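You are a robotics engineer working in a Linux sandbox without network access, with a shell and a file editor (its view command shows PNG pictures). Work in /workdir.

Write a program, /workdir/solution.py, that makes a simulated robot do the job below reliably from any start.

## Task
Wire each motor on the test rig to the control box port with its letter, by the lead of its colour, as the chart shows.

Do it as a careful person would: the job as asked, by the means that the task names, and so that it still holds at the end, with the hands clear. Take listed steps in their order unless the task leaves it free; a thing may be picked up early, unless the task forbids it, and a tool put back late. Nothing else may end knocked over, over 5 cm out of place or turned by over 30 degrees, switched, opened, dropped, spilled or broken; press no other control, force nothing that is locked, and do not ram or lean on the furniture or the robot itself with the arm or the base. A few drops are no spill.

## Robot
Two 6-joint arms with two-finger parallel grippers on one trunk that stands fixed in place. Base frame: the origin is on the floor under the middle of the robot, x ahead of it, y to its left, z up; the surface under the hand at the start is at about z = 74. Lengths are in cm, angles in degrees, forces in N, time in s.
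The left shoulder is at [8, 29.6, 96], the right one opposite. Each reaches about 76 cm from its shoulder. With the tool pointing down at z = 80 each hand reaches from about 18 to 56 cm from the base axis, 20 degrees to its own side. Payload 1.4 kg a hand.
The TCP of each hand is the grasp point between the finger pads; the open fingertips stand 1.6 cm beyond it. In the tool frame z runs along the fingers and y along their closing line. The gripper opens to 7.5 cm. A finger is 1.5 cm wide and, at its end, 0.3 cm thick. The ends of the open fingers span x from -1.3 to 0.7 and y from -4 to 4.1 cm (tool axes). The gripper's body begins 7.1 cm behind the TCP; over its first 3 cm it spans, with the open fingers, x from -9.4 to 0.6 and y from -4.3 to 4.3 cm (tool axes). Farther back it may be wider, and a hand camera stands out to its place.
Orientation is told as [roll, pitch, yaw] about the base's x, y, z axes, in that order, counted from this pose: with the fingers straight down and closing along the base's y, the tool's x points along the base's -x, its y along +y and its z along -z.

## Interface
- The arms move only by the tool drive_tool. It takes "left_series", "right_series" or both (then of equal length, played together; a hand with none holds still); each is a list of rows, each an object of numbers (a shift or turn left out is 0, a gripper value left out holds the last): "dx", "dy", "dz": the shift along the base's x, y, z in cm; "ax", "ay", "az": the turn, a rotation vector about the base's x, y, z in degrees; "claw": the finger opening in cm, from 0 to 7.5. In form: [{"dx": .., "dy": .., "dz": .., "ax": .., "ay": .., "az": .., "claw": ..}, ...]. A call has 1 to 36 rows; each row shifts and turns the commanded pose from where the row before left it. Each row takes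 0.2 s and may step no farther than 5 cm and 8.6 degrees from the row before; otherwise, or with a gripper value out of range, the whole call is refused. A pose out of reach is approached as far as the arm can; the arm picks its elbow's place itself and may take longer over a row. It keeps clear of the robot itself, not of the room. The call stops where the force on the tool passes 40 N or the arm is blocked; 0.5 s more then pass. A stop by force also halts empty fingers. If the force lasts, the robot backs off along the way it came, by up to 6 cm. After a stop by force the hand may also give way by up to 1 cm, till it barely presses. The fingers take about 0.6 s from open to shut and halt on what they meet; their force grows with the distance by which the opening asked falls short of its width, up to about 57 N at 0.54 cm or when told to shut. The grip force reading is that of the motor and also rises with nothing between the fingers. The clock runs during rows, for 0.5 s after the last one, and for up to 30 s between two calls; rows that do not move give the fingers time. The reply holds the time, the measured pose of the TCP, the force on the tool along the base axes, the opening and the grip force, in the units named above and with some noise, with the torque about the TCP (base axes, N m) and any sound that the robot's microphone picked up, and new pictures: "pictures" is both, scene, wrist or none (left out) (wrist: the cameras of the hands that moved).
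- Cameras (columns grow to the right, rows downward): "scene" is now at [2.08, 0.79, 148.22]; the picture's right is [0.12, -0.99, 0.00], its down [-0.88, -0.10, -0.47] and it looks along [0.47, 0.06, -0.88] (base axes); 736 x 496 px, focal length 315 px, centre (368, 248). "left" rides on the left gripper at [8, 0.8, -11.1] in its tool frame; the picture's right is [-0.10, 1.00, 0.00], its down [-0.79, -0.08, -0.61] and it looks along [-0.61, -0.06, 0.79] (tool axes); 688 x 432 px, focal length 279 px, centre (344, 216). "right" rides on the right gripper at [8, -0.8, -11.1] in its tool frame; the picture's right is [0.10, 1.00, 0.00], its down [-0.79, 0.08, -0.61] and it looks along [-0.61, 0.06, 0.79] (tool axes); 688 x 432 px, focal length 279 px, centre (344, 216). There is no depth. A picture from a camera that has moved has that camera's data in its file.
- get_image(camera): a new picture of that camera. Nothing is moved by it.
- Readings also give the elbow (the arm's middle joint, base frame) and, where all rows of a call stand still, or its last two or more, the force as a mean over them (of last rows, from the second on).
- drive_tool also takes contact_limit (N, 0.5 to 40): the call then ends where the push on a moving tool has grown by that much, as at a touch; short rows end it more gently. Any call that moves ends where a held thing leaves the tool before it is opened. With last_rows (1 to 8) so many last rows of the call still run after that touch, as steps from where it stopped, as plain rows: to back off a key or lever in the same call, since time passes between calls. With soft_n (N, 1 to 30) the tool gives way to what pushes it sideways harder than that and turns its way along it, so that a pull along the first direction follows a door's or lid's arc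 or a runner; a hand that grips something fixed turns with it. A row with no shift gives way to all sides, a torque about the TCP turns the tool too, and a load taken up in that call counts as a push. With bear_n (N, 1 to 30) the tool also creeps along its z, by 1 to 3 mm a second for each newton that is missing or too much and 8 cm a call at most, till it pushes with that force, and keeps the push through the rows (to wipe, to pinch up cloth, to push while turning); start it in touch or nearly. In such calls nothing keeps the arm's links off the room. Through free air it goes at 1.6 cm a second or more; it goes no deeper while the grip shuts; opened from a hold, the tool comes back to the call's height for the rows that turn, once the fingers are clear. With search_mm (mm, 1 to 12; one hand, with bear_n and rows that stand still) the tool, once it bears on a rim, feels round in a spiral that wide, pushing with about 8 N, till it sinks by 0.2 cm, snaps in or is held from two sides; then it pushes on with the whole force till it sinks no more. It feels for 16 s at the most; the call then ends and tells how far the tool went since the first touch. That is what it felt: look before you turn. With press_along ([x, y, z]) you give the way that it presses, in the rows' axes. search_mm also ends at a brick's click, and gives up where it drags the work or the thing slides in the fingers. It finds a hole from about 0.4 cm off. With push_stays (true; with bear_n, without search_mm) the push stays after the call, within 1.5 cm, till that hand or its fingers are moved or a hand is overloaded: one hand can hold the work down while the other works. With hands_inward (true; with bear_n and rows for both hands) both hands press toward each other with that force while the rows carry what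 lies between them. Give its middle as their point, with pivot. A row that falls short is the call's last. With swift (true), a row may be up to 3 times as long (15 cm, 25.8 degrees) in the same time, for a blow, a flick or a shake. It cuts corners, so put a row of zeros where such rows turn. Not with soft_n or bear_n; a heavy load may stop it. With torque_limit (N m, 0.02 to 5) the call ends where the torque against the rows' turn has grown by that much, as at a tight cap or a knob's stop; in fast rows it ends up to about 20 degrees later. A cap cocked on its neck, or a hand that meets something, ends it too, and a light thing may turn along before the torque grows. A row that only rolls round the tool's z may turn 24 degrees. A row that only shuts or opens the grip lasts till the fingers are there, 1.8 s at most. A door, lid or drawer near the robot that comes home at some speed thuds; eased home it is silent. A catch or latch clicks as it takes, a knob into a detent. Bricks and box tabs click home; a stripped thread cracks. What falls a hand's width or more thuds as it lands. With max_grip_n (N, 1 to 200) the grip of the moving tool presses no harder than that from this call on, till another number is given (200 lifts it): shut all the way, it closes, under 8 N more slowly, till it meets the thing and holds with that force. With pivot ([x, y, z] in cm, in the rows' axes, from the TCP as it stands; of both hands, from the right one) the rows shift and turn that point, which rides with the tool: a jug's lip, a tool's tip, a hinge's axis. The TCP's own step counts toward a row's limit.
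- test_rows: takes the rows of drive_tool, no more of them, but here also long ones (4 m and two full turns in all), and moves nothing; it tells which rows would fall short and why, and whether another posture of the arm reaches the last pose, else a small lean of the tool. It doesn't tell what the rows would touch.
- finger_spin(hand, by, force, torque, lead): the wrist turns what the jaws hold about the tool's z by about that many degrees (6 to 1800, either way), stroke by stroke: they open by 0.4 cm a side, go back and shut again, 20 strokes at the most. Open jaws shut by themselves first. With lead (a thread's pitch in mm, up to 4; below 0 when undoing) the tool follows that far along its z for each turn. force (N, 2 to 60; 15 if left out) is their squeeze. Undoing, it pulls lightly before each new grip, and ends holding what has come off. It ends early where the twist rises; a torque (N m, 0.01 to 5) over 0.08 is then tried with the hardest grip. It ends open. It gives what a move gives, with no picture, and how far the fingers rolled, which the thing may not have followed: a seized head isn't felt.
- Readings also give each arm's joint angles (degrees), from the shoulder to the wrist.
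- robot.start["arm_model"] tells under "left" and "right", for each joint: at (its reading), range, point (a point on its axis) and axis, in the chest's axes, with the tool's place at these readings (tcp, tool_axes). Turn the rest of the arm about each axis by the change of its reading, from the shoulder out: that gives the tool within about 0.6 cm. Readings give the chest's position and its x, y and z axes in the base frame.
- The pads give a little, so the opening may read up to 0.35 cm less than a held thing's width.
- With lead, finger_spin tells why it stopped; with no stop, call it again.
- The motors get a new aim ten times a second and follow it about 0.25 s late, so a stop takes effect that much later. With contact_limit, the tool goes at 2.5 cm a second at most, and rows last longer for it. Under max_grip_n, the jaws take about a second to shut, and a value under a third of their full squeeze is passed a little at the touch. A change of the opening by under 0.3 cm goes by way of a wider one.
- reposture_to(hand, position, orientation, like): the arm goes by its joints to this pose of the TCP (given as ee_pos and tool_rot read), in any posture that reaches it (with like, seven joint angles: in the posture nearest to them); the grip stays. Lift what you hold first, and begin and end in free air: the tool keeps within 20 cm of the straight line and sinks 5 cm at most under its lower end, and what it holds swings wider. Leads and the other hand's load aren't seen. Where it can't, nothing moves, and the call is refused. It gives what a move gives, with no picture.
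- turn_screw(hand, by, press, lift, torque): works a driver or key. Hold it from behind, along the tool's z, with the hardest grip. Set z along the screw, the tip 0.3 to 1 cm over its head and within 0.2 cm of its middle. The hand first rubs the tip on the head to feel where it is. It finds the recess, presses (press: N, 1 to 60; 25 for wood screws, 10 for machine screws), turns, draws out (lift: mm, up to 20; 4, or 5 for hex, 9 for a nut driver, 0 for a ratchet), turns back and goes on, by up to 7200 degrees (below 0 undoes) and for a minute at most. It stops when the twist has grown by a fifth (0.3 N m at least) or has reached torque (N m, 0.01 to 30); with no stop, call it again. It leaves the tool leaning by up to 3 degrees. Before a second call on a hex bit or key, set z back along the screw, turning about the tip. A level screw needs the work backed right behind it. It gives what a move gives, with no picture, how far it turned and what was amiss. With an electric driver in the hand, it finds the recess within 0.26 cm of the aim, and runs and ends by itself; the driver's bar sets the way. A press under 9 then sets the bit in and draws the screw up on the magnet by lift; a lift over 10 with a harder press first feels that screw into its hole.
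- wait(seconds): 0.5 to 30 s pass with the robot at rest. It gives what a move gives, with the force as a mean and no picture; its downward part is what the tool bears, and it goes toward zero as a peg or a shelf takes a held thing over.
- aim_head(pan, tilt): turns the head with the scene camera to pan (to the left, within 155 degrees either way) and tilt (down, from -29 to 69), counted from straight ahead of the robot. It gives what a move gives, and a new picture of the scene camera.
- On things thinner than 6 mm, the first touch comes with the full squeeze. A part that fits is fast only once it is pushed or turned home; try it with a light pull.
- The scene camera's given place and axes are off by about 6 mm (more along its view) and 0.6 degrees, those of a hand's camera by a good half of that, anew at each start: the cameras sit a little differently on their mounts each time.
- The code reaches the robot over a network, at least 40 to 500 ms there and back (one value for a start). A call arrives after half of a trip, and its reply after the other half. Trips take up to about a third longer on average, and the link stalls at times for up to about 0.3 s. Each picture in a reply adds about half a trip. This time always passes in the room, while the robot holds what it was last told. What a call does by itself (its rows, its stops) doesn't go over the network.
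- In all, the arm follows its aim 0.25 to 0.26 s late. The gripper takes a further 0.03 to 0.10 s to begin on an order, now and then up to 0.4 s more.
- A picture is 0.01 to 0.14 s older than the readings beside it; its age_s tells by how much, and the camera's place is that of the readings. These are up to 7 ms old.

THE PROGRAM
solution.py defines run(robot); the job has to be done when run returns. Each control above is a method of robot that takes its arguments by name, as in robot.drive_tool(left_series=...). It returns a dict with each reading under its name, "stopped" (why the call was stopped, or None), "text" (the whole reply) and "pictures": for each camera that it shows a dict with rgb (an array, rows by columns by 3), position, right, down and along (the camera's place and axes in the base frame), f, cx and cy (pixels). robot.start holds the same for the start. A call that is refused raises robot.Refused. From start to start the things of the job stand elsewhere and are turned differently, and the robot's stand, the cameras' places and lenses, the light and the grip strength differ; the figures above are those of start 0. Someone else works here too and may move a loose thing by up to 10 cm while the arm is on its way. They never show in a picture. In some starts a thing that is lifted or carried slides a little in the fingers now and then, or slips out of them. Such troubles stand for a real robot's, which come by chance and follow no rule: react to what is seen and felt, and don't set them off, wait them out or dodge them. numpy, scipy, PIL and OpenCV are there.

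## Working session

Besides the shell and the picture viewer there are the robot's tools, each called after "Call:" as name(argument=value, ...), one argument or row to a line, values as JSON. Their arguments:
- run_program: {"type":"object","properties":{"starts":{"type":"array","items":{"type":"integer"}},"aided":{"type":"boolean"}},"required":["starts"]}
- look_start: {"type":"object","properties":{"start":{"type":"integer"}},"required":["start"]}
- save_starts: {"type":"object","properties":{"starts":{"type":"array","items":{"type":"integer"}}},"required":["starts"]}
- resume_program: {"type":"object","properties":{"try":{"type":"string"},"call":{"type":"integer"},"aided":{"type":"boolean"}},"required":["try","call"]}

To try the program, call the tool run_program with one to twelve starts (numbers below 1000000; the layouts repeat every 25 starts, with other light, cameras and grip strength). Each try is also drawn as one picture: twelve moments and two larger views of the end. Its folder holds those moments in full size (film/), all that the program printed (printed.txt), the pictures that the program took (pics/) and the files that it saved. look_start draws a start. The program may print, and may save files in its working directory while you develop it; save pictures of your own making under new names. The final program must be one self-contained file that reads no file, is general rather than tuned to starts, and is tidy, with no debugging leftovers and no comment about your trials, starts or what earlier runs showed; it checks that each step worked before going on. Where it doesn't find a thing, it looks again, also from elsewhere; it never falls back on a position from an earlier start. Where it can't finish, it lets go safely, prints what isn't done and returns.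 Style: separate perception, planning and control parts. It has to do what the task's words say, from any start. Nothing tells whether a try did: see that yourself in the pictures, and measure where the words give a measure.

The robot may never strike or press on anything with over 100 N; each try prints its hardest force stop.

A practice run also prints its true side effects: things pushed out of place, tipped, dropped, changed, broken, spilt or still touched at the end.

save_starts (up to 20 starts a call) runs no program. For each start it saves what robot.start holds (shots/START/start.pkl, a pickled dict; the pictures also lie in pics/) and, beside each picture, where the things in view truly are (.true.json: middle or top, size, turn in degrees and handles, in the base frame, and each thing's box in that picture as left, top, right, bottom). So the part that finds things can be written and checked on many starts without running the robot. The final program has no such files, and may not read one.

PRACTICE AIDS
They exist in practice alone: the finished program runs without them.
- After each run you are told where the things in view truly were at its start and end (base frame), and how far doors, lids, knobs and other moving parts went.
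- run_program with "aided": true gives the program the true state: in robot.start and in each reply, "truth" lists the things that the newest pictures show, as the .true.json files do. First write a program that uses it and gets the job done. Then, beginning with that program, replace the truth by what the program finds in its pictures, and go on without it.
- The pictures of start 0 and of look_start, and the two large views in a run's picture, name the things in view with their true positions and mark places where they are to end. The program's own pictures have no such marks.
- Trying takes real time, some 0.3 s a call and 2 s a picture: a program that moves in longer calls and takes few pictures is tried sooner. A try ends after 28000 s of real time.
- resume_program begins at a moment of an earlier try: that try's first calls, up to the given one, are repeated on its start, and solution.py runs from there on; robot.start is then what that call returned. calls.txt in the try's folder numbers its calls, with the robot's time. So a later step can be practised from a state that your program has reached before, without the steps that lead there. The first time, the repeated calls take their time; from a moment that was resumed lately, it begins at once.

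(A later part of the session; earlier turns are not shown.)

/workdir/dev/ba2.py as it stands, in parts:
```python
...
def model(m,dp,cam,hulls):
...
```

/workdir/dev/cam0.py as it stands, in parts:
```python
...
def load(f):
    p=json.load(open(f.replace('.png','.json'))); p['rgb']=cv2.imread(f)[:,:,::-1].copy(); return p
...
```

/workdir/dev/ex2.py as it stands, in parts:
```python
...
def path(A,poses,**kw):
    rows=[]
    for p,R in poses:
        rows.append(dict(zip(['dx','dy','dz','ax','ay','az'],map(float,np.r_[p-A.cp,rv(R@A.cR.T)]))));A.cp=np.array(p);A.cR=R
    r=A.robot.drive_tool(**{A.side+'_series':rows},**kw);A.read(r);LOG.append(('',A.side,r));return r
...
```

View /workdir/v/a.png

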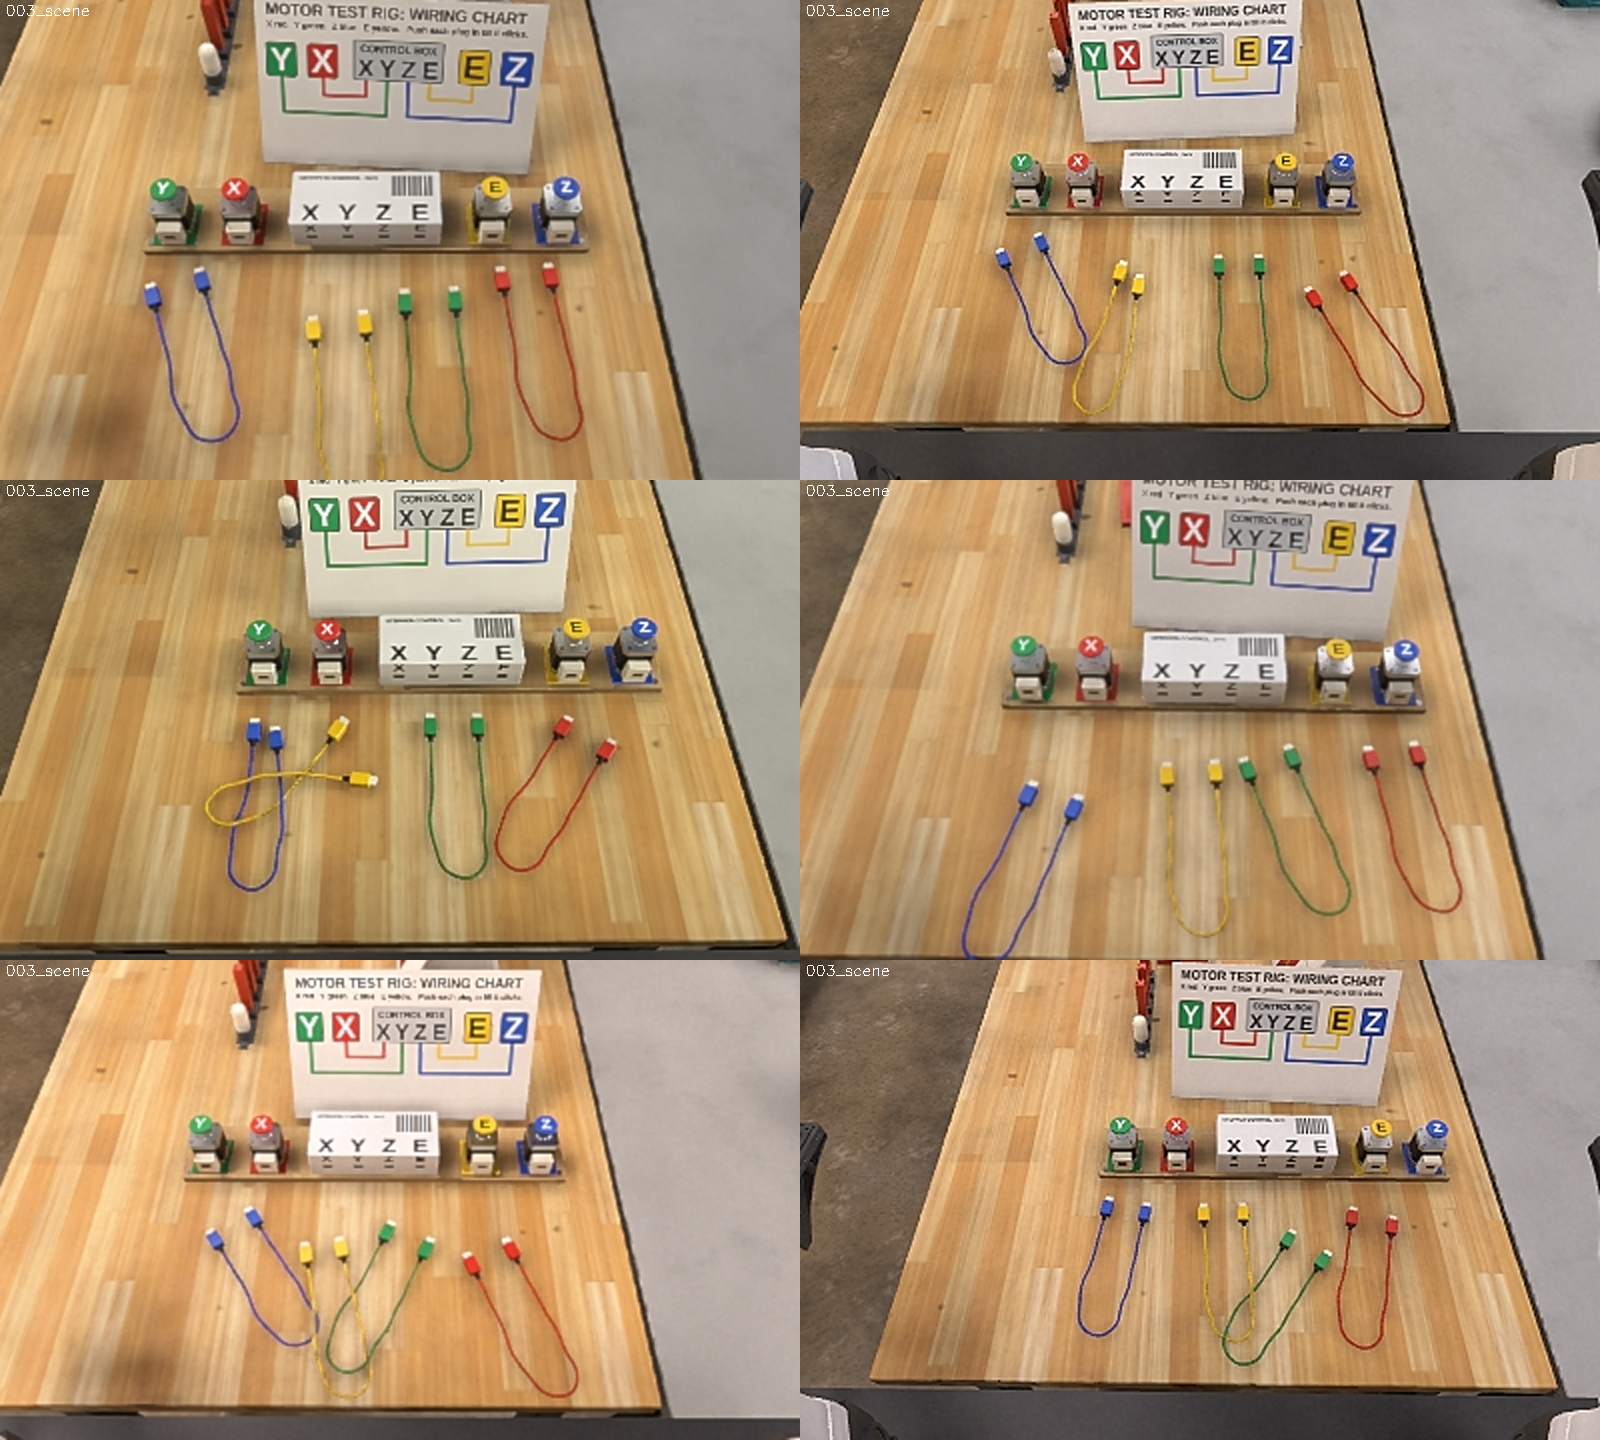

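View /workdir/v/b.png

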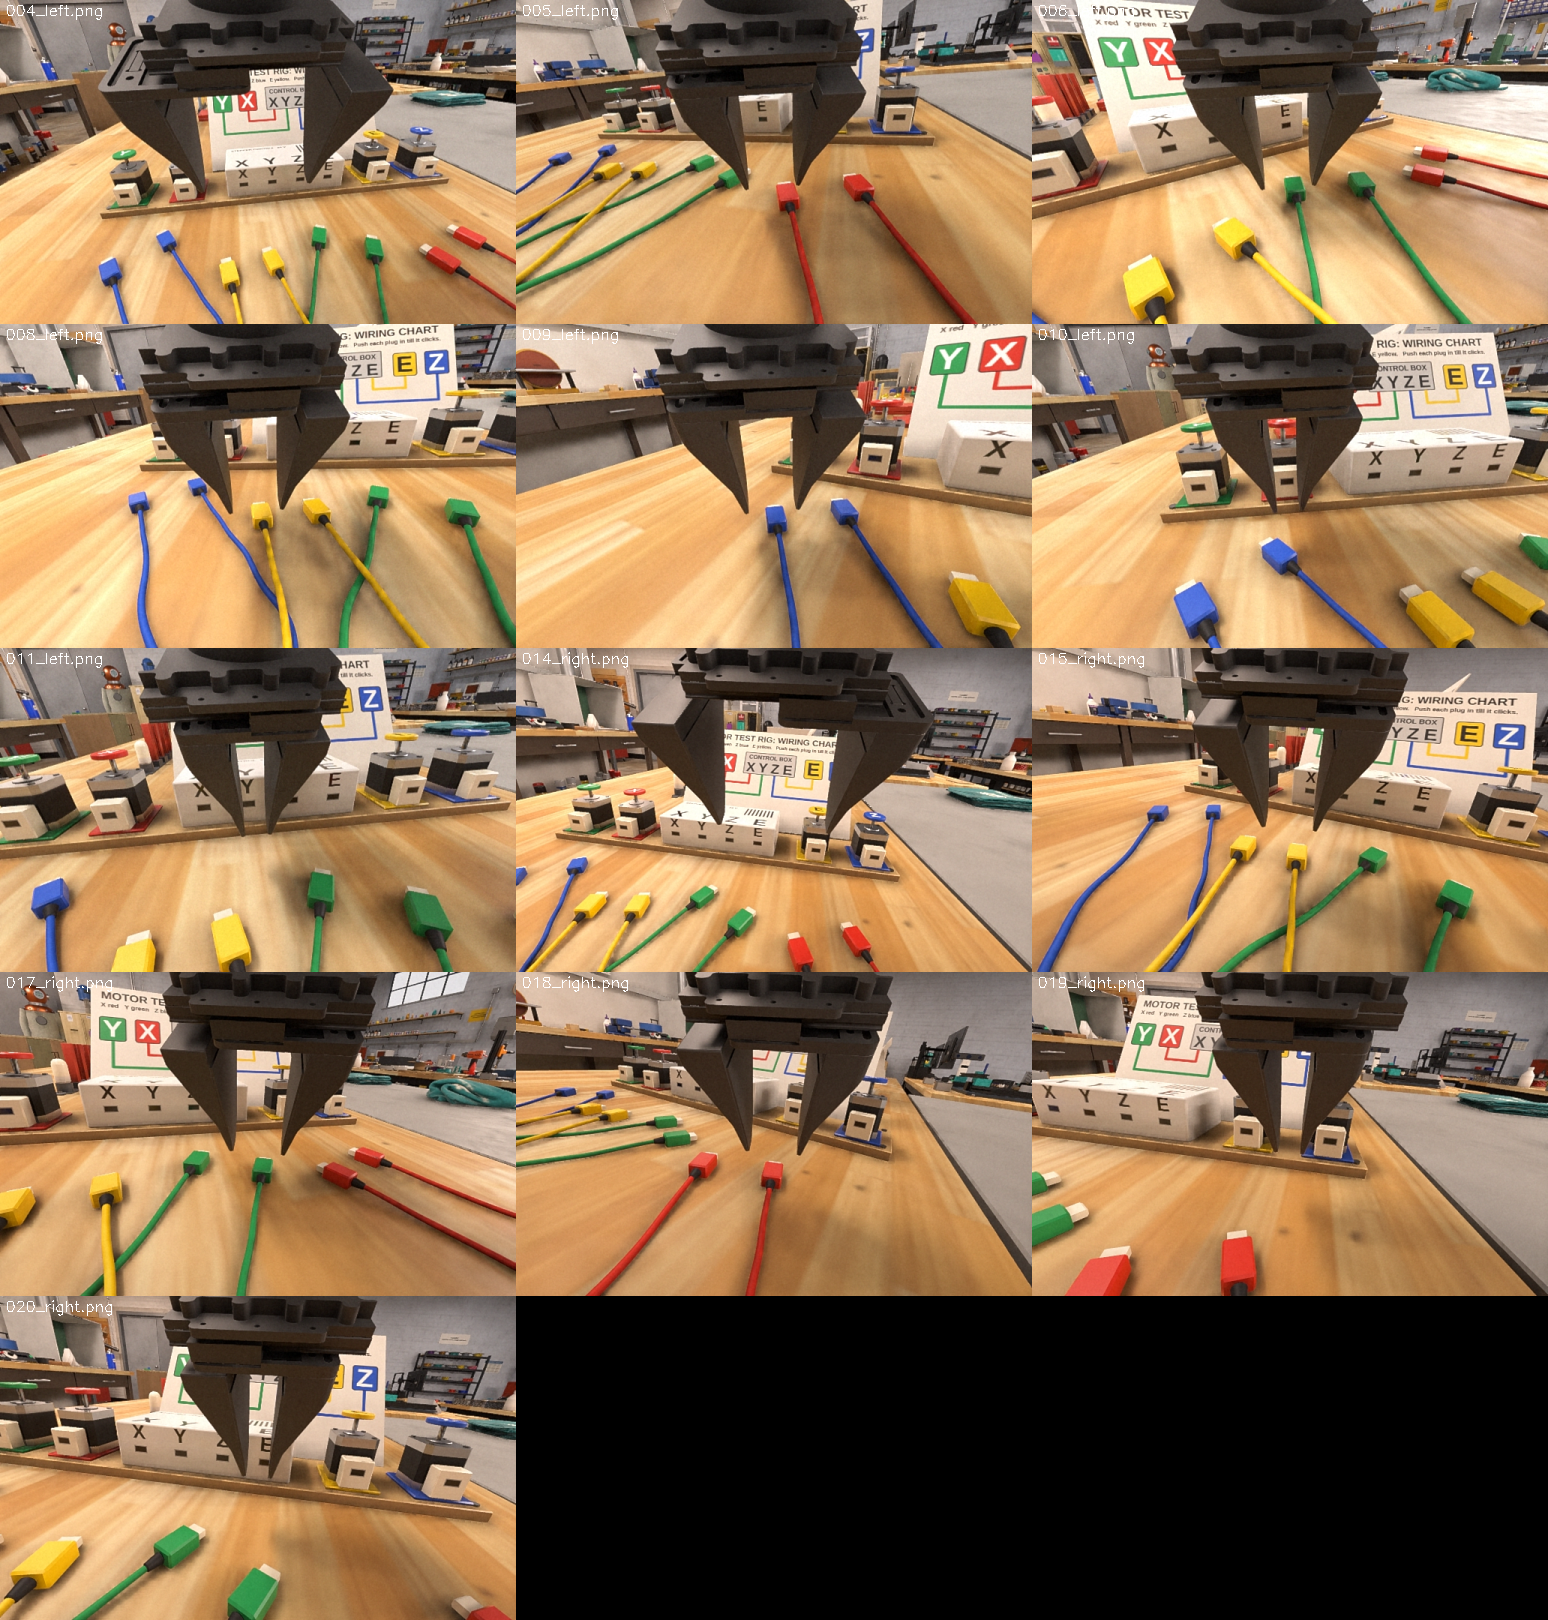

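```bash
mkdir -p /workdir/src; cd /workdir; cat > src/a_model.py <<'EOF'
"""Wires each motor of the test rig to its control box port with the lead of its colour.

The program looks at the table, chooses one move of one plug, makes it and looks again.
A lead that lies far from its sockets is walked there, one end at a time.

Lengths are in cm, angles in degrees. Unless told otherwise, places are in the rig's frame:
origin on the table under the middle of the box's face, x into the rig, y to the left, z up.
A plug's frame has its origin in the middle of the body, x along the tongue and z up.
"""
from dataclasses import dataclass
from itertools import product

import cv2
import numpy as np
from scipy.spatial.transform import Rotation

# ======================================================================================
# Geometry
# ======================================================================================

X, Y, Z = np.eye(3)
FINGERS_DOWN = np.diag([-1.0, 1.0, -1.0])


def frame(position=(0, 0, 0), turn=(0, 0, 0)):
    """Pose matrix (or a stack of them) from a position and a rotation vector."""
    position, turn = np.broadcast_arrays(np.asarray(position, float), np.asarray(turn, float))
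    pose = np.zeros(position.shape[:-1] + (4, 4))
    rotation = Rotation.from_rotvec(np.radians(turn).reshape(-1, 3)).as_matrix()
    pose[..., :3, :3] = rotation.reshape(position.shape + (3,))
    pose[..., :3, 3] = position
    pose[..., 3, 3] = 1
    return pose


def place_of(pose):
    return pose[..., :3, 3]


def turn_of(pose):
    return Rotation.from_matrix(pose[..., :3, :3]).as_rotvec(degrees=True)


def yaw_of(pose):
    return np.degrees(np.arctan2(pose[..., 1, 0], pose[..., 0, 0]))


def carry(pose, points):
    """Points of a pose's own frame in the outer frame."""
    return np.asarray(points) @ np.swapaxes(pose[..., :3, :3], -1, -2) + pose[..., None, :3, 3]


def nudged(pose, step):
    """The pose shifted by step[:3] and turned about its origin by step[3:], in outer axes."""
    step = np.asarray(step, float)
    moved = frame(turn=step[..., 3:]) @ pose
    moved[..., :3, 3] = place_of(pose) + step[..., :3]
    return moved


def shifted(pose, shift):
    return frame(shift) @ pose


def step_between(start, goal):
    """The step for which nudged(start, step) is the goal."""
    turn = turn_of(goal[..., :3, :3] @ np.swapaxes(start[..., :3, :3], -1, -2))
    return np.concatenate([place_of(goal) - place_of(start), turn], axis=-1)


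def corners(xs, ys, zs):
    return np.array(list(product(xs, ys, zs)), float)


def ramp(value, zero, one):
    return np.clip((value - zero) / (one - zero), 0, 1)


def length(vectors):
    return np.linalg.norm(vectors, axis=-1)


# ======================================================================================
# What the things are like
# ======================================================================================

LETTER_OF = {"red": "X", "green": "Y", "blue": "Z", "yellow": "E"}      # the wiring chart
COLOURS = tuple(LETTER_OF)
PORT_Y = {"X": 6.6, "Y": 2.2, "Z": -2.2, "E": -6.6}
MOTOR_Y = (24.0, 15.5, -15.5, -24.0)
SLOT_Z, SLOT_HALF = 3.39, (0.625, 0.313)
BOX_HALF, BOX_BOTTOM, BOX_TOP = 9.04, 1.45, 6.0
BOARD_FRONT, BOARD_HALF, BOARD_TOP = -0.51, 27.95, 1.04
BLOCK_HALF, BLOCK_BOTTOM, BLOCK_TOP, BLOCK_DEPTH = 1.33, 1.685, 4.5, 1.66
MOTOR_FRONT, MOTOR_BAND_TOP = 1.44, 5.46
PLATE_FRONT, PLATE_HALF, PLATE_Z = 0.35, 2.77, 1.29
DISC_X, DISC_TOP, DISC_RADIUS, DISC_THICK = 3.55, 8.67, 1.546, 0.476
TABLE_HEIGHT = 74.0

PLUG_HALF, PLUG_CHAMFER = np.array([1.2, 0.8, 0.6]), 0.144
TONGUE_TIP = 2.01
PLUG_PARTS = (("body", -PLUG_HALF + 0.03, PLUG_HALF - 0.03),
              ("tongue", (1.2, -0.55, -0.2), (TONGUE_TIP, 0.55, 0.2)),
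              ("boot", (-2.2, -0.28, -0.28), (-1.2, 0.28, 0.28)),
              ("cable", (-3.4, -0.2, -0.25), (-2.2, 0.2, 0.15)))

# One finger in the tool's frame, y counted from its pad: tip (inner, outer), knee,
# shoulder, far corner of the tip, far edge, and the corners of its root.
FINGER = np.array([[0.483, 0, 1.6], [0.575, 0.253, 1.65], [0.595, 0.736, -1.133],
                   [0.679, 2.366, -5.249], [-0.759, 0, 1.509], [-4.026, 0.129, -2.441],
                   [-4.1, 0, -6.6], [0.7, 0, -6.6], [0.7, 2.4, -6.6]])
HAND_BODY = corners((-9.4, 0.7), (-4.5, 4.5), (-7.0, -11.0))


def finger_points(width, side):
    return (FINGER + Y * width / 2) * [1, side, 1]


def seat_pose(y):
    """Pose of a plug that is home in the slot at y."""
    return frame((-PLUG_HALF[0], y, SLOT_Z))


EOF
cat > src/b_perception.py <<'EOF'
# ======================================================================================
# Perception
# ======================================================================================

class Image:
    """A picture, with maps that tell how much each pixel looks like each material."""

    def __init__(self, picture):
        self.rgb = picture["rgb"].astype(np.float32)
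        self.f, self.centre = picture["f"], np.array([picture["cx"], picture["cy"]])
        self.given_pose = frame(picture["position"])
        axes = np.array([picture["right"], picture["down"], picture["along"]]).T
        self.given_pose[:3, :3] = Rotation.from_matrix(axes).as_matrix()
        self.hidden = np.zeros(self.rgb.shape[:2], np.float32)

        smooth = cv2.GaussianBlur(self.rgb, (0, 0), 0.6)
        red, green, blue = np.moveaxis(np.log(smooth + 8), 2, 0)
        warm, deep = red - green, green - blue
        top = smooth.max(axis=2)
        wood = (warm > 0.05) & (warm < 0.45) & (deep > 0.25) & (deep < 0.65) & (top > 90)
        if wood.mean() > 0.02:
            warm, deep = warm + 0.23 - np.median(warm[wood]), deep + 0.41 - np.median(deep[wood])
            top = top * 190 / np.median(top[wood])
        lit = ramp(top, 30, 50)
        self.tint = {"red": lit * (warm - 0.6 * deep) / 0.9,
                     "green": lit * (0.2 - warm) * ramp(deep, 0.0, 0.2),
                     "blue": lit * (0.3 - deep) * ramp(warm, 0.2, 0.05),
                     "yellow": lit * (deep - 1.5 * warm - 0.06) * ramp(warm, -0.2, -0.02) / 0.8}
        self.like = {"red": ramp(self.tint["red"], 0.3, 0.65),
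                     "green": ramp(self.tint["green"], 0.4, 0.7),
                     "blue": ramp(self.tint["blue"], 0.45, 0.7),
                     "yellow": ramp(self.tint["yellow"], 0.28, 0.6)}
        vivid = np.max(list(self.like.values()), axis=0)
        dark = ramp(top, 115, 65) * (1 - vivid)
        pale = ramp(deep, 0.34, 0.24) * (1 - vivid) * (1 - dark)
        self.like.update(vivid=vivid, dark=dark, pale=pale, wood=1 - vivid - dark - pale)

    def project(self, camera, points):
        local = carry(np.linalg.inv(camera), points)
        return self.centre + self.f * local[..., :2] / np.maximum(local[..., 2:], 0.5)

    def rays(self, camera, pixels):
        pixels = np.atleast_2d(pixels)
        local = np.c_[(pixels - self.centre) / self.f, np.ones(len(pixels))]
        return local @ camera[:3, :3].T

    def on_level(self, camera, pixels, z):
        """Where the rays of these pixels meet the level z."""
        rays = self.rays(camera, pixels)
        return place_of(camera) + rays * (z - camera[2, 3]) / np.minimum(rays[:, 2:], -1e-3)

    def hide_hand(self, mount, width):
        """Marks the pixels that the camera's own gripper covers."""
        for part in (finger_points(width, 1), finger_points(width, -1), HAND_BODY):
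            outline = cv2.convexHull(self.project(mount, part).astype(np.float32))
            cv2.fillConvexPoly(self.hidden, np.round((outline - 0.5) * 16).astype(np.int32), 1, shift=4)


def sample(layer, pixels, outside=0.0, method=cv2.INTER_LINEAR):
    """Values of a map at an array (one or two axes) of pixel places."""
    grid = np.clip(pixels - 0.5, -50, 5000).astype(np.float32)
    values = cv2.remap(layer, grid if grid.ndim == 3 else grid[None], None, method, borderValue=outside)
    return values if grid.ndim == 3 else values[0]


def search(score, spread, rounds=5, count=300):
    """The parameters near zero with the best score, by sampling ever closer round the best."""
    random = np.random.default_rng(0)
    best, spread = np.zeros(len(spread)), np.asarray(spread, float)
    for stage in range(rounds):
        trials = best + spread * random.standard_normal((count, len(spread)))
        trials[0] = best
        scores = score(trials, stage)
        elite = trials[np.argsort(-scores)[:count // 12]]
        best, spread = elite[0], np.maximum(elite.std(axis=0), 0.4 * spread)
    return best, scores.max()


@dataclass
class Edges:
    """Points on edges of a model; `rise` leads to the side that is brighter in `layer`."""
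    points: np.ndarray
    tangents: np.ndarray
    rise: np.ndarray
    layer: np.ndarray

    @staticmethod
    def along(segments):
        rows = []
        for start, end, count, rise, layer in segments:
            start, end = np.array(start, float), np.array(end, float)
            rows += [(start + (end - start) * (i + 1) / (count + 1), (end - start) / length(end - start), rise, layer)
                     for i in range(count)]
        return Edges(*(np.array(column) for column in zip(*rows)))

    def moved(self, pose):
        return Edges(carry(pose, self.points), self.tangents @ pose[:3, :3].T, self.rise @ pose[:3, :3].T, self.layer)


def find_edges(image, camera, edges, radius):
    """Seeks each edge point across its edge. Gives the pixels found, the normals and which are sound."""
    pixels = image.project(camera, edges.points)
    along = image.project(camera, edges.points + 0.01 * edges.tangents) - pixels
    along /= length(along)[:, None] + 1e-12
    normals = along[:, ::-1] * [1, -1]
    normals *= np.sign(((image.project(camera, edges.points + 0.01 * edges.rise) - pixels) * normals).sum(1))[:, None]
    offsets = np.arange(-radius - 1, radius + 1.01, 0.25)
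    line = pixels[:, None] + normals[:, None] * offsets[:, None]
    profile = sum(sample(image.rgb, line + k * along[:, None], method=cv2.INTER_CUBIC) for k in (-1, 0, 1)) / 3
    contrast = np.zeros((len(pixels), len(offsets) - 6))
    for layer in set(edges.layer):
        rows = edges.layer == layer
        if layer in image.like:
            inside = sample(image.like[layer], line[rows, 3:-3] + 2.5 * normals[rows, None])
            beyond = sample(image.like[layer], line[rows, 3:-3] - 2.5 * normals[rows, None])
            contrast[rows] = length(profile[rows, 6:] - profile[rows, :-6]) * ramp(inside - beyond, 0.2, 0.6)
        else:
            level = profile[rows].min(axis=2) if layer == "white" else profile[rows].max(axis=2)
            contrast[rows] = 1.5 * (level[:, 6:] - level[:, :-6])
    offsets, each = offsets[3:-3], np.arange(len(pixels))
    peak = np.zeros_like(contrast)
    peak[:, 1:-1] = contrast[:, 1:-1] * (contrast[:, 1:-1] >= np.maximum(contrast[:, :-2], contrast[:, 2:]))
    best = np.clip((peak * np.exp(-0.5 * (offsets / radius) ** 2)).argmax(1), 1, len(offsets) - 2)
    before, top, after = (contrast[each, best + k] for k in (-1, 0, 1))
    fine = np.clip(0.5 * (before - after) / np.minimum(before - 2 * top + after, -1e-6), -1, 1)
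    found = pixels + normals * (offsets[best] + 0.25 * fine)[:, None]
    in_view = np.max([sample(image.hidden, pixels + k * normals, outside=1) for k in (-3, 0, 3)], axis=0) < 0.01
    return found, normals, in_view & (peak[each, best] > 14), in_view


@dataclass
class Fit:
    step: np.ndarray            # the parameters found
    information: np.ndarray     # what the picture alone tells of them
    matched: int                # edge points that lie on an edge of the picture
    visible: int


def fit_edges(image, model, covariance, radii, expected=None):
    """Fits parameters so that model(parameters) = (camera, edges) lies on the picture's edges."""
    prior = np.linalg.inv(covariance)
    step = np.zeros(len(prior))
    expected = step if expected is None else expected
    for radius in radii:
        camera, edges = model(step)
        found, normals, sound, in_view = find_edges(image, camera, edges, radius)

        def misfit(parameters):
            camera, edges = model(parameters)
            return ((image.project(camera, edges.points) - found) * normals).sum(1)[sound]

        error = misfit(step)
        slope = np.array([(misfit(step + 1e-3 * unit) - error) / 1e-3 for unit in np.eye(len(step))]).T
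        change = np.zeros(len(step))
        for _ in range(8):
            weight = (1 + ((error + slope @ change) / (0.45 * radius)) ** 2) ** -2 / (0.35 * radius) ** 2
            information = slope.T @ (slope * weight[:, None])
            change = -np.linalg.solve(information + prior, slope.T @ (weight * error) + prior @ (step - expected))
        step = step + change
    return Fit(step, information, int((abs(error + slope @ change) < 0.8).sum()), int(in_view.sum()))


# ---------------------------------------------------------------------------- the hand

def calibrate_mount(image, mount, width):
    """The hand camera's pose in the tool's frame, from the outline of the open fingers."""
    segments = []
    for side in (1, -1):
        p = finger_points(width, side)
        segments += [(p[0], p[1], 2, Z, "light"), (p[1], p[2], 10, side * Y, "light"),
                     (p[2], p[3], 14, side * Y, "light"), (p[0], p[4], 5, -side * Y, "light"),
                     (p[4], p[5], 10, -side * Y, "light")]
    edges = Edges.along(segments)
    fit = fit_edges(image, lambda step: (nudged(mount, step), edges), np.diag([0.3] * 3 + [0.25] * 3) ** 2,
                    (20, 20, 14, 10, 6, 4, 3, 2, 2))
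    return nudged(mount, fit.step), fit.matched / len(edges.points)


# ---------------------------------------------------------------------------- the rig

def rig_patches():
    """Points on the rig and round it, by material."""
    pale = [corners([0], np.arange(-8.7, 8.8, 1.45), (1.8, 2.5, 4.2)), corners([0.3, 2.5], (-8.7, -4.4, 0, 4.4, 8.7), [BOX_TOP])]
    wood = [corners((-1.6, -0.5), np.arange(-27, 27.1, 3), [0.4]), corners([0.3, 1.5], (-19.75, -11.5, -9.7, 9.7, 11.5, 19.75), [1.05])]
    dark, vivid = [corners([0], PORT_Y.values(), [SLOT_Z])], []
    for y in MOTOR_Y:
        pale.append(corners([0], y + np.array([-1, 0, 1]), (2.1, 2.6, 4.2)))
        dark.append(corners([0], [y], [SLOT_Z]))
        dark.append(corners([MOTOR_FRONT], y + np.array([-1.7, 1.7]), (3.2, 4.2, 5.1)))
        vivid.append(corners(DISC_X + np.array([-1.1, 0.0]), y + np.array([-1.1, 1.1]), [DISC_TOP - 0.15]))
        vivid.append(corners([0.7], y + np.array([-2.2, 2.2]), [PLATE_Z]))
    return {name: np.vstack(points) for name, points in dict(pale=pale, wood=wood, dark=dark, vivid=vivid).items()}


def rig_edges():
    """The straight edges of the rig, as seen from the front."""
    segments = [((BOARD_FRONT, -BOARD_HALF, 0), (BOARD_FRONT, BOARD_HALF, 0), 40, -Z, "light"),
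                ((BOARD_FRONT, -BOARD_HALF, BOARD_TOP), (BOARD_FRONT, BOARD_HALF, BOARD_TOP), 40, Z, "light"),
                ((0, -BOX_HALF, BOX_BOTTOM), (0, BOX_HALF, BOX_BOTTOM), 20, Z, "white"),
                ((0, -BOX_HALF, BOX_TOP), (0, BOX_HALF, BOX_TOP), 20, Z, "white")]
    (wide, high), front = SLOT_HALF, MOTOR_FRONT
    for side in (1, -1):
        segments.append(((0, side * BOX_HALF, BOX_BOTTOM), (0, side * BOX_HALF, BOX_TOP), 8, -side * Y, "white"))
        segments.append(((BOARD_FRONT, side * BOARD_HALF, 0), (BOARD_FRONT, side * BOARD_HALF, BOARD_TOP), 3, side * Y, "light"))
        for y in (*PORT_Y.values(), *MOTOR_Y):
            z = SLOT_Z + side * high
            segments.append(((0, y - 0.8 * wide, z), (0, y + 0.8 * wide, z), 4, side * Z, "light"))
            segments.append(((0, y + side * wide, SLOT_Z - high / 2), (0, y + side * wide, SLOT_Z + high / 2), 3, side * Y, "light"))
        for y in MOTOR_Y:
            edge = y + side * BLOCK_HALF
            segments.append(((0, edge, BLOCK_BOTTOM), (0, edge, BLOCK_TOP), 5, -side * Y, "white"))
    for y in MOTOR_Y:
        left, right = y + BLOCK_HALF, y - BLOCK_HALF
        segments += [((0, left, BLOCK_BOTTOM), (0, right, BLOCK_BOTTOM), 4, Z, "white"),
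                     ((BLOCK_DEPTH, left, BLOCK_TOP), (BLOCK_DEPTH, right, BLOCK_TOP), 4, -X, "white"),
                     ((front, y - 1.7, MOTOR_BAND_TOP), (front, y + 1.7, MOTOR_BAND_TOP), 6, Z, "light"),
                     ((PLATE_FRONT, y - PLATE_HALF, PLATE_Z), (PLATE_FRONT, y + PLATE_HALF, PLATE_Z), 6, X, "vivid")]
    return segments


def outline(image, camera, points, layer, spacing, shortest=0.0):
    """Segments of the outline of a convex body."""
    hull = points[cv2.convexHull(image.project(camera, points).astype(np.float32), returnPoints=False)[:, 0]]
    return [(a, b, max(1, round(length(b - a) / spacing)), points.mean(0) - (a + b) / 2, layer)
            for a, b in zip(hull, np.roll(hull, 1, axis=0)) if length(b - a) > shortest]


RIG_PATCHES, RIG_EDGES = rig_patches(), rig_edges()
DISC_RIM = np.array([(DISC_X + DISC_RADIUS * np.cos(a), DISC_RADIUS * np.sin(a), z)
                     for a in np.arange(16) * np.pi / 8 for z in (DISC_TOP, DISC_TOP - DISC_THICK)])


def rig_likeness(image, cameras, blur):
    """For each of these camera poses: how well the picture shows the rig's materials in their places."""
    total = 0
    for name, points in RIG_PATCHES.items():
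        layer = np.where(image.hidden > 0, 0.3, image.like[name]).astype(np.float32)
        total = total + sample(cv2.GaussianBlur(layer, (0, 0), blur), image.project(cameras, points), 0.3).mean(-1)
    return total / len(RIG_PATCHES)


def find_rig(image):
    """The rig's pose in the base frame from a scene picture, and how well it matches."""
    grid = np.array(list(product(np.arange(36, 66, 1.5), np.arange(-30, 31, 1.5), (-16, -8, 0, 8, 16))))
    poses = frame(np.c_[grid[:, :2], np.full(len(grid), TABLE_HEIGHT)], grid[:, 2:] * Z)
    rig = poses[rig_likeness(image, np.linalg.inv(poses) @ image.given_pose, 2.5).argmax()]

    def score(steps, stage):
        return rig_likeness(image, np.linalg.inv(nudged(rig, steps)) @ image.given_pose, max(2 - 0.4 * stage, 0.6))

    step, match = search(score, (0.8, 0.8, 0.8, 0, 0, 3), rounds=7)
    return nudged(rig, step), match


def motor_places(image, camera):
    """The y of the motor of each colour, from the discs on their shafts."""
    rim = corners(DISC_X + np.array([-0.9, 0, 0.9]), (-0.9, 0, 0.9), [DISC_TOP])
    seen = [[sample(image.like[colour], image.project(camera, rim + y * Y)).mean() for y in MOTOR_Y] for colour in COLOURS]
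    return {colour: MOTOR_Y[np.argmax(row)] for colour, row in zip(COLOURS, seen) if max(row) > 0.2}


def locate_hand(image, tool, mount, covariance):
    """The true pose of the tool from the rig in its camera's picture, given an estimate and its covariance."""
    root = np.linalg.cholesky(covariance)
    start = tool
    if np.sqrt(np.diag(covariance)[3:]).max() > 1.0:
        def score(units, stage):
            cameras = nudged(tool, units @ root.T) @ mount
            return rig_likeness(image, cameras, max(7 - 1.2 * stage, 1)) - 0.002 * (units ** 2).sum(1)
        start = nudged(tool, root @ search(score, np.ones(6), rounds=8, count=500)[0])
    segments = list(RIG_EDGES)
    for y in MOTOR_Y:
        segments += outline(image, start @ mount, DISC_RIM + y * Y, "vivid", 0.7)
    edges = Edges.along(segments)
    fit = fit_edges(image, lambda step: (nudged(start, step) @ mount, edges), covariance,
                    (6, 5, 4, 3, 2, 2, 1.5), step_between(start, tool))
    return nudged(start, fit.step), fit


# ---------------------------------------------------------------------------- plugs and cables

PLUG_HULL = np.array([corner * (PLUG_HALF - PLUG_CHAMFER * (1 - axis))
                      for corner in corners((-1, 1), (-1, 1), (-1, 1)) for axis in np.eye(3)])


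class PlugMatcher:
    """Scores poses of a plug near a place by casting the picture's rays at its parts."""

    def __init__(self, image, camera, colour, place, reach=3.0):
        radius = reach * image.f / length(place - place_of(camera))
        steps = np.linspace(-radius, radius, 33)
        offsets = np.array([(u, v) for u in steps for v in steps if np.hypot(u, v) <= radius])
        pixels = image.project(camera, [place]) + offsets
        pixels = pixels[sample(image.hidden, pixels, outside=1) < 0.5]
        own, pale, dark = (sample(image.like[name], pixels) if len(pixels) else np.zeros(0)
                           for name in (colour, "pale", "dark"))
        self.gain = {"body": 2 * own - 1, "tongue": 1.6 * pale - 0.3 - own,
                     "boot": 1.8 * dark - 0.3 - 0.5 * own, "cable": own - 0.25}
        self.rays, self.eye = image.rays(camera, pixels).astype(np.float32), place_of(camera)
        self.area = (2 * reach / 32) ** 2

    def __call__(self, poses):
        """The matching area, in square cm, for each pose."""
        rotation = poses[:, :3, :3].astype(np.float32)
        eye = np.einsum("hi,hij->hj", self.eye - place_of(poses), rotation).astype(np.float32)
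        inverse = 1 / (np.einsum("ni,hij->jhn", self.rays, rotation, optimize=True) + np.float32(1e-9))
        nearest = np.full(inverse.shape[1:], np.inf, np.float32)
        value = np.zeros_like(nearest)
        for name, low, high in PLUG_PARTS:
            a, b = ((np.float32(bound) - eye).T[..., None] * inverse for bound in (low, high))
            enter, leave = np.minimum(a, b).max(0), np.maximum(a, b).min(0)
            hit = (leave > enter) & (enter < nearest)
            nearest, value = np.where(hit, enter, nearest), np.where(hit, self.gain[name], value)
        return value.sum(1) * self.area


def lying(x, y, yaw, on_side=False):
    """Pose of a plug that lies on the table."""
    x, y, yaw = np.broadcast_arrays(x, y, yaw)
    pose = frame(np.stack([x, y, 0 * x + PLUG_HALF[1 if on_side else 2]], axis=-1), yaw[..., None] * Z)
    return pose @ frame(turn=90 * on_side * X)


def match_lying(matcher, place, on_side=False, yaw=None):
    """The best pose of a plug on the table near a place, and its score."""
    yaws = np.arange(-180, 180, 10.0)
    scores = matcher(lying(place[0], place[1], yaws, on_side))
    first = np.array([place[0], place[1], yaws[(scores + (0 if yaw is None else 0.3 * np.cos(np.radians(yaws - yaw)))).argmax()]])
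    step, score = search(lambda steps, _: matcher(lying(*(first + steps).T, on_side)), (0.25, 0.25, 8), rounds=3, count=48)
    return lying(*(first + step), on_side), score


def colour_peaks(layer, blur, least):
    """Pixel places of the blobs of a map, the strongest first."""
    smooth = cv2.GaussianBlur(layer, (0, 0), blur)
    size = 2 * int(1.5 * blur) + 1
    rows, columns = np.nonzero((smooth >= cv2.dilate(smooth, np.ones((size, size)))) & (smooth > least))
    order = np.argsort(-smooth[rows, columns])
    return np.c_[columns, rows][order] + 0.5


def find_loose_plugs(image, camera, colour, taken):
    """Poses and scores of the plugs of a colour on the table, the likeliest first.

    `taken` holds the y of the slots in which plugs of this colour sit."""
    layer = image.like[colour].copy()
    fixed = [corners((0.2, 7), (-29, 29), (1, 9))] + [carry(seat_pose(y), PLUG_HULL * 1.3) for y in taken]
    for points in fixed:
        cv2.fillConvexPoly(layer, cv2.convexHull(image.project(camera, points).astype(np.int32)), 0)
    peaks = colour_peaks(layer, 0.55 * image.f / length(place_of(camera)), 0.35)
    places = image.on_level(camera, peaks, 0.7) if len(peaks) else np.zeros((0, 3))
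    places = places[(places[:, 0] > -40) & (places[:, 0] < np.where(abs(places[:, 1]) < 29, 0.5, 8)) & (abs(places[:, 1]) < 60)]
    found = sorted((match_lying(PlugMatcher(image, camera, colour, place), place) for place in places[:5]), key=lambda m: -m[1])
    distinct = []
    for pose, score in found:
        if all(length(place_of(pose) - place_of(other)) > 1.4 for other, _ in distinct):
            distinct.append((pose, score))
    return distinct


def fit_plug(image, camera, colour, pose, spread, radii=(5, 4, 3, 2, 1.5)):
    """Refines a plug's pose on its outline. The spread is along and about the plug's own axes."""
    local = np.linalg.inv(pose) @ camera
    edges = Edges.along(outline(image, local, PLUG_HULL, colour, 0.2, 0.5))
    fit = fit_edges(image, lambda step: (local, edges.moved(frame(step[:3], step[3:]))), np.diag(spread) ** 2, radii)
    return pose @ frame(fit.step[:3], fit.step[3:]), fit


EOF
cat > dev/build.sh <<'EOF'
cd /workdir; cat src/[a-z]_*.py > ${1:-dev/sol.py}
EOF
cat > dev/t1.py <<'EOF'
import sys,pickle,glob,time; sys.path.insert(0,'dev')
from sol import *
np.set_printoptions(suppress=True,linewidth=200,precision=2)
for d in sorted(glob.glob('runs/009_*')):
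    LOG=pickle.load(open(d+'/log.pkl','rb'))
    r=[l[2] for l in LOG if l[0]=='scene'][0]
    t=time.time();im=Image(r['pictures']['scene']);rig,m=find_rig(im);cam=np.linalg.inv(rig)@im.given_pose
    print(d,place_of(rig),yaw_of(rig).round(1),round(m,2),motor_places(im,cam),round(time.time()-t,2))
    t=time.time()
    for c in COLOURS:
        T=[x for x in r['truth'] if x['name']==c+' plug'];s=''
        for p,sc in find_loose_plugs(im,cam,c,[]):
            q=place_of(rig@p);x=min(T,key=lambda x:length(q-x['centre']))
            s+=f" {(q-x['centre'])[:2]} {(yaw_of(rig@p)-x['yaw']-90+180)%360-180:.0f} s{sc:.1f} |"
        print('  ',c,s)
    print(time.time()-t)
EOF
sh dev/build.sh; python dev/t1.py
```

```text
runs/009_start1 [47.76  3.62 73.08] 0.2 0.77 {'red': 15.5, 'green': 24.0, 'blue': -24.0, 'yellow': -15.5} 0.14
   red  [0.18 0.63] -2 s4.0 | [0.28 0.61] 2 s3.8 |
   green  [0.2  0.47] -6 s2.3 | [0.08 0.7 ] -2 s2.1 |
   blue  [-0.13  0.7 ] 2 s3.2 | [-0.13  0.69] 3 s3.0 |
   yellow  [0.23 0.6 ] -2 s3.3 | [0.01 0.61] -1 s3.3 | [-0.19 -9.97] 162 s-1.6 | [-13.58 -10.79] -37 s-2.1 | [-11.04  -4.45] 164 s-2.4 |
0.09872174263000488
runs/009_start14 [53.84  1.98 73.77] -0.1 0.8 {'red': 15.5, 'green': 24.0, 'blue': -24.0, 'yellow': -15.5} 0.14
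   red  [ 1.12 -0.96] 1 s4.1 | [ 1.16 -1.09] -2 s3.9 |
   green  [ 1.18 -1.02] -5 s2.3 | [ 1.25 -1.04] -1 s1.8 |
   blue  [ 1.18 -1.02] 4 s3.1 | [ 1.29 -0.96] 2 s2.7 |
   yellow  [ 1.3 -0.9] 1 s3.9 | [ 1.26 -0.9 ] 0 s3.6 | [-10.14 -18.86] -19 s-1.6 | [ -1.29 -12.49] 176 s-1.8 | [-14.55   6.33] 42 s-1.8 |
0.08613228797912598
runs/009_start16 [53.7  -6.95 73.81] 0.5 0.83 {'red': 15.5, 'green': 24.0, 'blue': -24.0, 'yellow': -15.5} 0.14
   red  [ 1.26 -0.  ] -0 s3.8 | [ 1.16 -0.06] 3 s3.5 |
   green  [ 1.11 -0.01] -3 s2.4 | [1.06 0.01] -3 s2.3 |
   blue  [0.77 0.09] 2 s3.5 | [ 0.73 -0.01] -2 s3.5 |
   yellow  [ 1.01 -0.05] -179 s4.6 | [ 1.01 -0.04] -176 s4.0 | [-9.65 14.57] -115 s-1.3 | [-5.18  3.87] -28 s-1.8 | [1.2  3.28] 108 s-2.5 |
0.09389948844909668
runs/009_start2 [51.94 -2.33 72.22] -0.7 0.74 {'red': 15.5, 'green': 24.0, 'blue': -24.0, 'yellow': -15.5} 0.13
   red  [-1.28 -0.27] 0 s3.7 | [-1.15 -0.22] -2 s3.6 |
   green  [-0.81 -0.3 ] -1 s1.8 | [-1.  -0.3] -5 s1.7 |
   blue  [-0.43  0.06] -2 s3.5 | [-0.49 -0.01] -3 s3.3 | [-18.4    8.35] 67 s-0.7 |
   yellow  [-0.64 -0.15] 0 s3.0 | [-0.56 -0.11] 1 s2.7 |
0.07727193832397461
runs/009_start5 [52.33  3.07 74.04] -0.1 0.77 {'red': 15.5, 'green': 24.0, 'blue': -24.0, 'yellow': -15.5} 0.13
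   red  [-0.51  0.1 ] -3 s3.7 | [-0.62  0.14] -1 s3.4 |
   green  [-0.32  0.12] 6 s1.5 | [-0.5   0.13] 1 s1.5 |
   blue  [-0.42  0.13] -6 s2.2 | [-0.52  0.19] 173 s2.2 |
   yellow  [-0.46  0.29] 1 s2.6 | [-0.33  0.24] -2 s2.4 | [-15.32  -3.71] 166 s-2.0 |
0.0743110179901123
runs/009_start7 [ 52.61 -12.59  74.52] -0.8 0.75 {'red': 15.5, 'green': 24.0, 'blue': -24.0, 'yellow': -15.5} 0.13
   red  [-0.35 -0.49] 2 s4.0 | [-0.31 -0.48] -2 s3.6 |
   green  [-0.22 -0.43] 1 s2.4 | [-0.06 -0.46] -1 s1.8 |
   blue  [ 0.24 -0.28] 5 s2.7 | [ 0.41 -0.43] -1 s2.7 |
   yellow  [ 0.21 -0.45] -3 s3.1 | [ 0.13 -0.36] -1 s2.9 | [-18.9  -3.3] 13 s-0.6 | [-12.67  -1.04] -19 s-1.0 | [-22.27  -0.53] -99 s-1.6 |
0.0905461311340332
```

```bash
cd /workdir; cat > dev/t2.py <<'EOF'
import sys,pickle,glob,time; sys.path.insert(0,'dev')
from sol import *
PAL=dict(red=(0,0,255),green=(0,200,0),blue=(255,60,0),yellow=(0,230,255),pale=(255,255,255),dark=(0,0,0),wood=(110,120,130))
def classes(im): return np.clip(sum(im.like[k][...,None]*np.array(v) for k,v in PAL.items()),0,255).astype(np.uint8)
if __name__=='__main__':
  out=[];o2=[]
  for d in ('runs/009_start5','runs/009_start2','runs/009_start16'):
    LOG=pickle.load(open(d+'/log.pkl','rb'))
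    r=[l[2] for l in LOG if l[0]=='scene'][0];im=Image(r['pictures']['scene'])
    out.append(cv2.resize(np.hstack([im.rgb[190:350,250:510,::-1].astype(np.uint8),classes(im)[190:350,250:510]]),None,fx=3,fy=3,interpolation=cv2.INTER_NEAREST))
    l=[l for l in LOG if l[0]=='hover'][2];im=Image(l[2]['pictures'][l[1]])
    s=l[1];tool=frame(l[2][s+'_ee_pos']);tool[:3,:3]=Rotation.from_euler('xyz',l[2][s+'_tool_rot'],degrees=True).as_matrix()@FINGERS_DOWN
    im.hide_hand(np.linalg.inv(tool)@im.given_pose,l[2][s+'_gripper_width'])
    o2.append(np.hstack([(im.rgb[...,::-1]+im.hidden[...,None]*[0,60,0]).clip(0,255).astype(np.uint8)[::-1,::-1],classes(im)[::-1,::-1]]))
  cv2.imwrite('v/a.png',np.vstack(out));cv2.imwrite('v/b.png',np.vstack(o2))
EOF
python dev/t2.py
```

```text
(no output)
```

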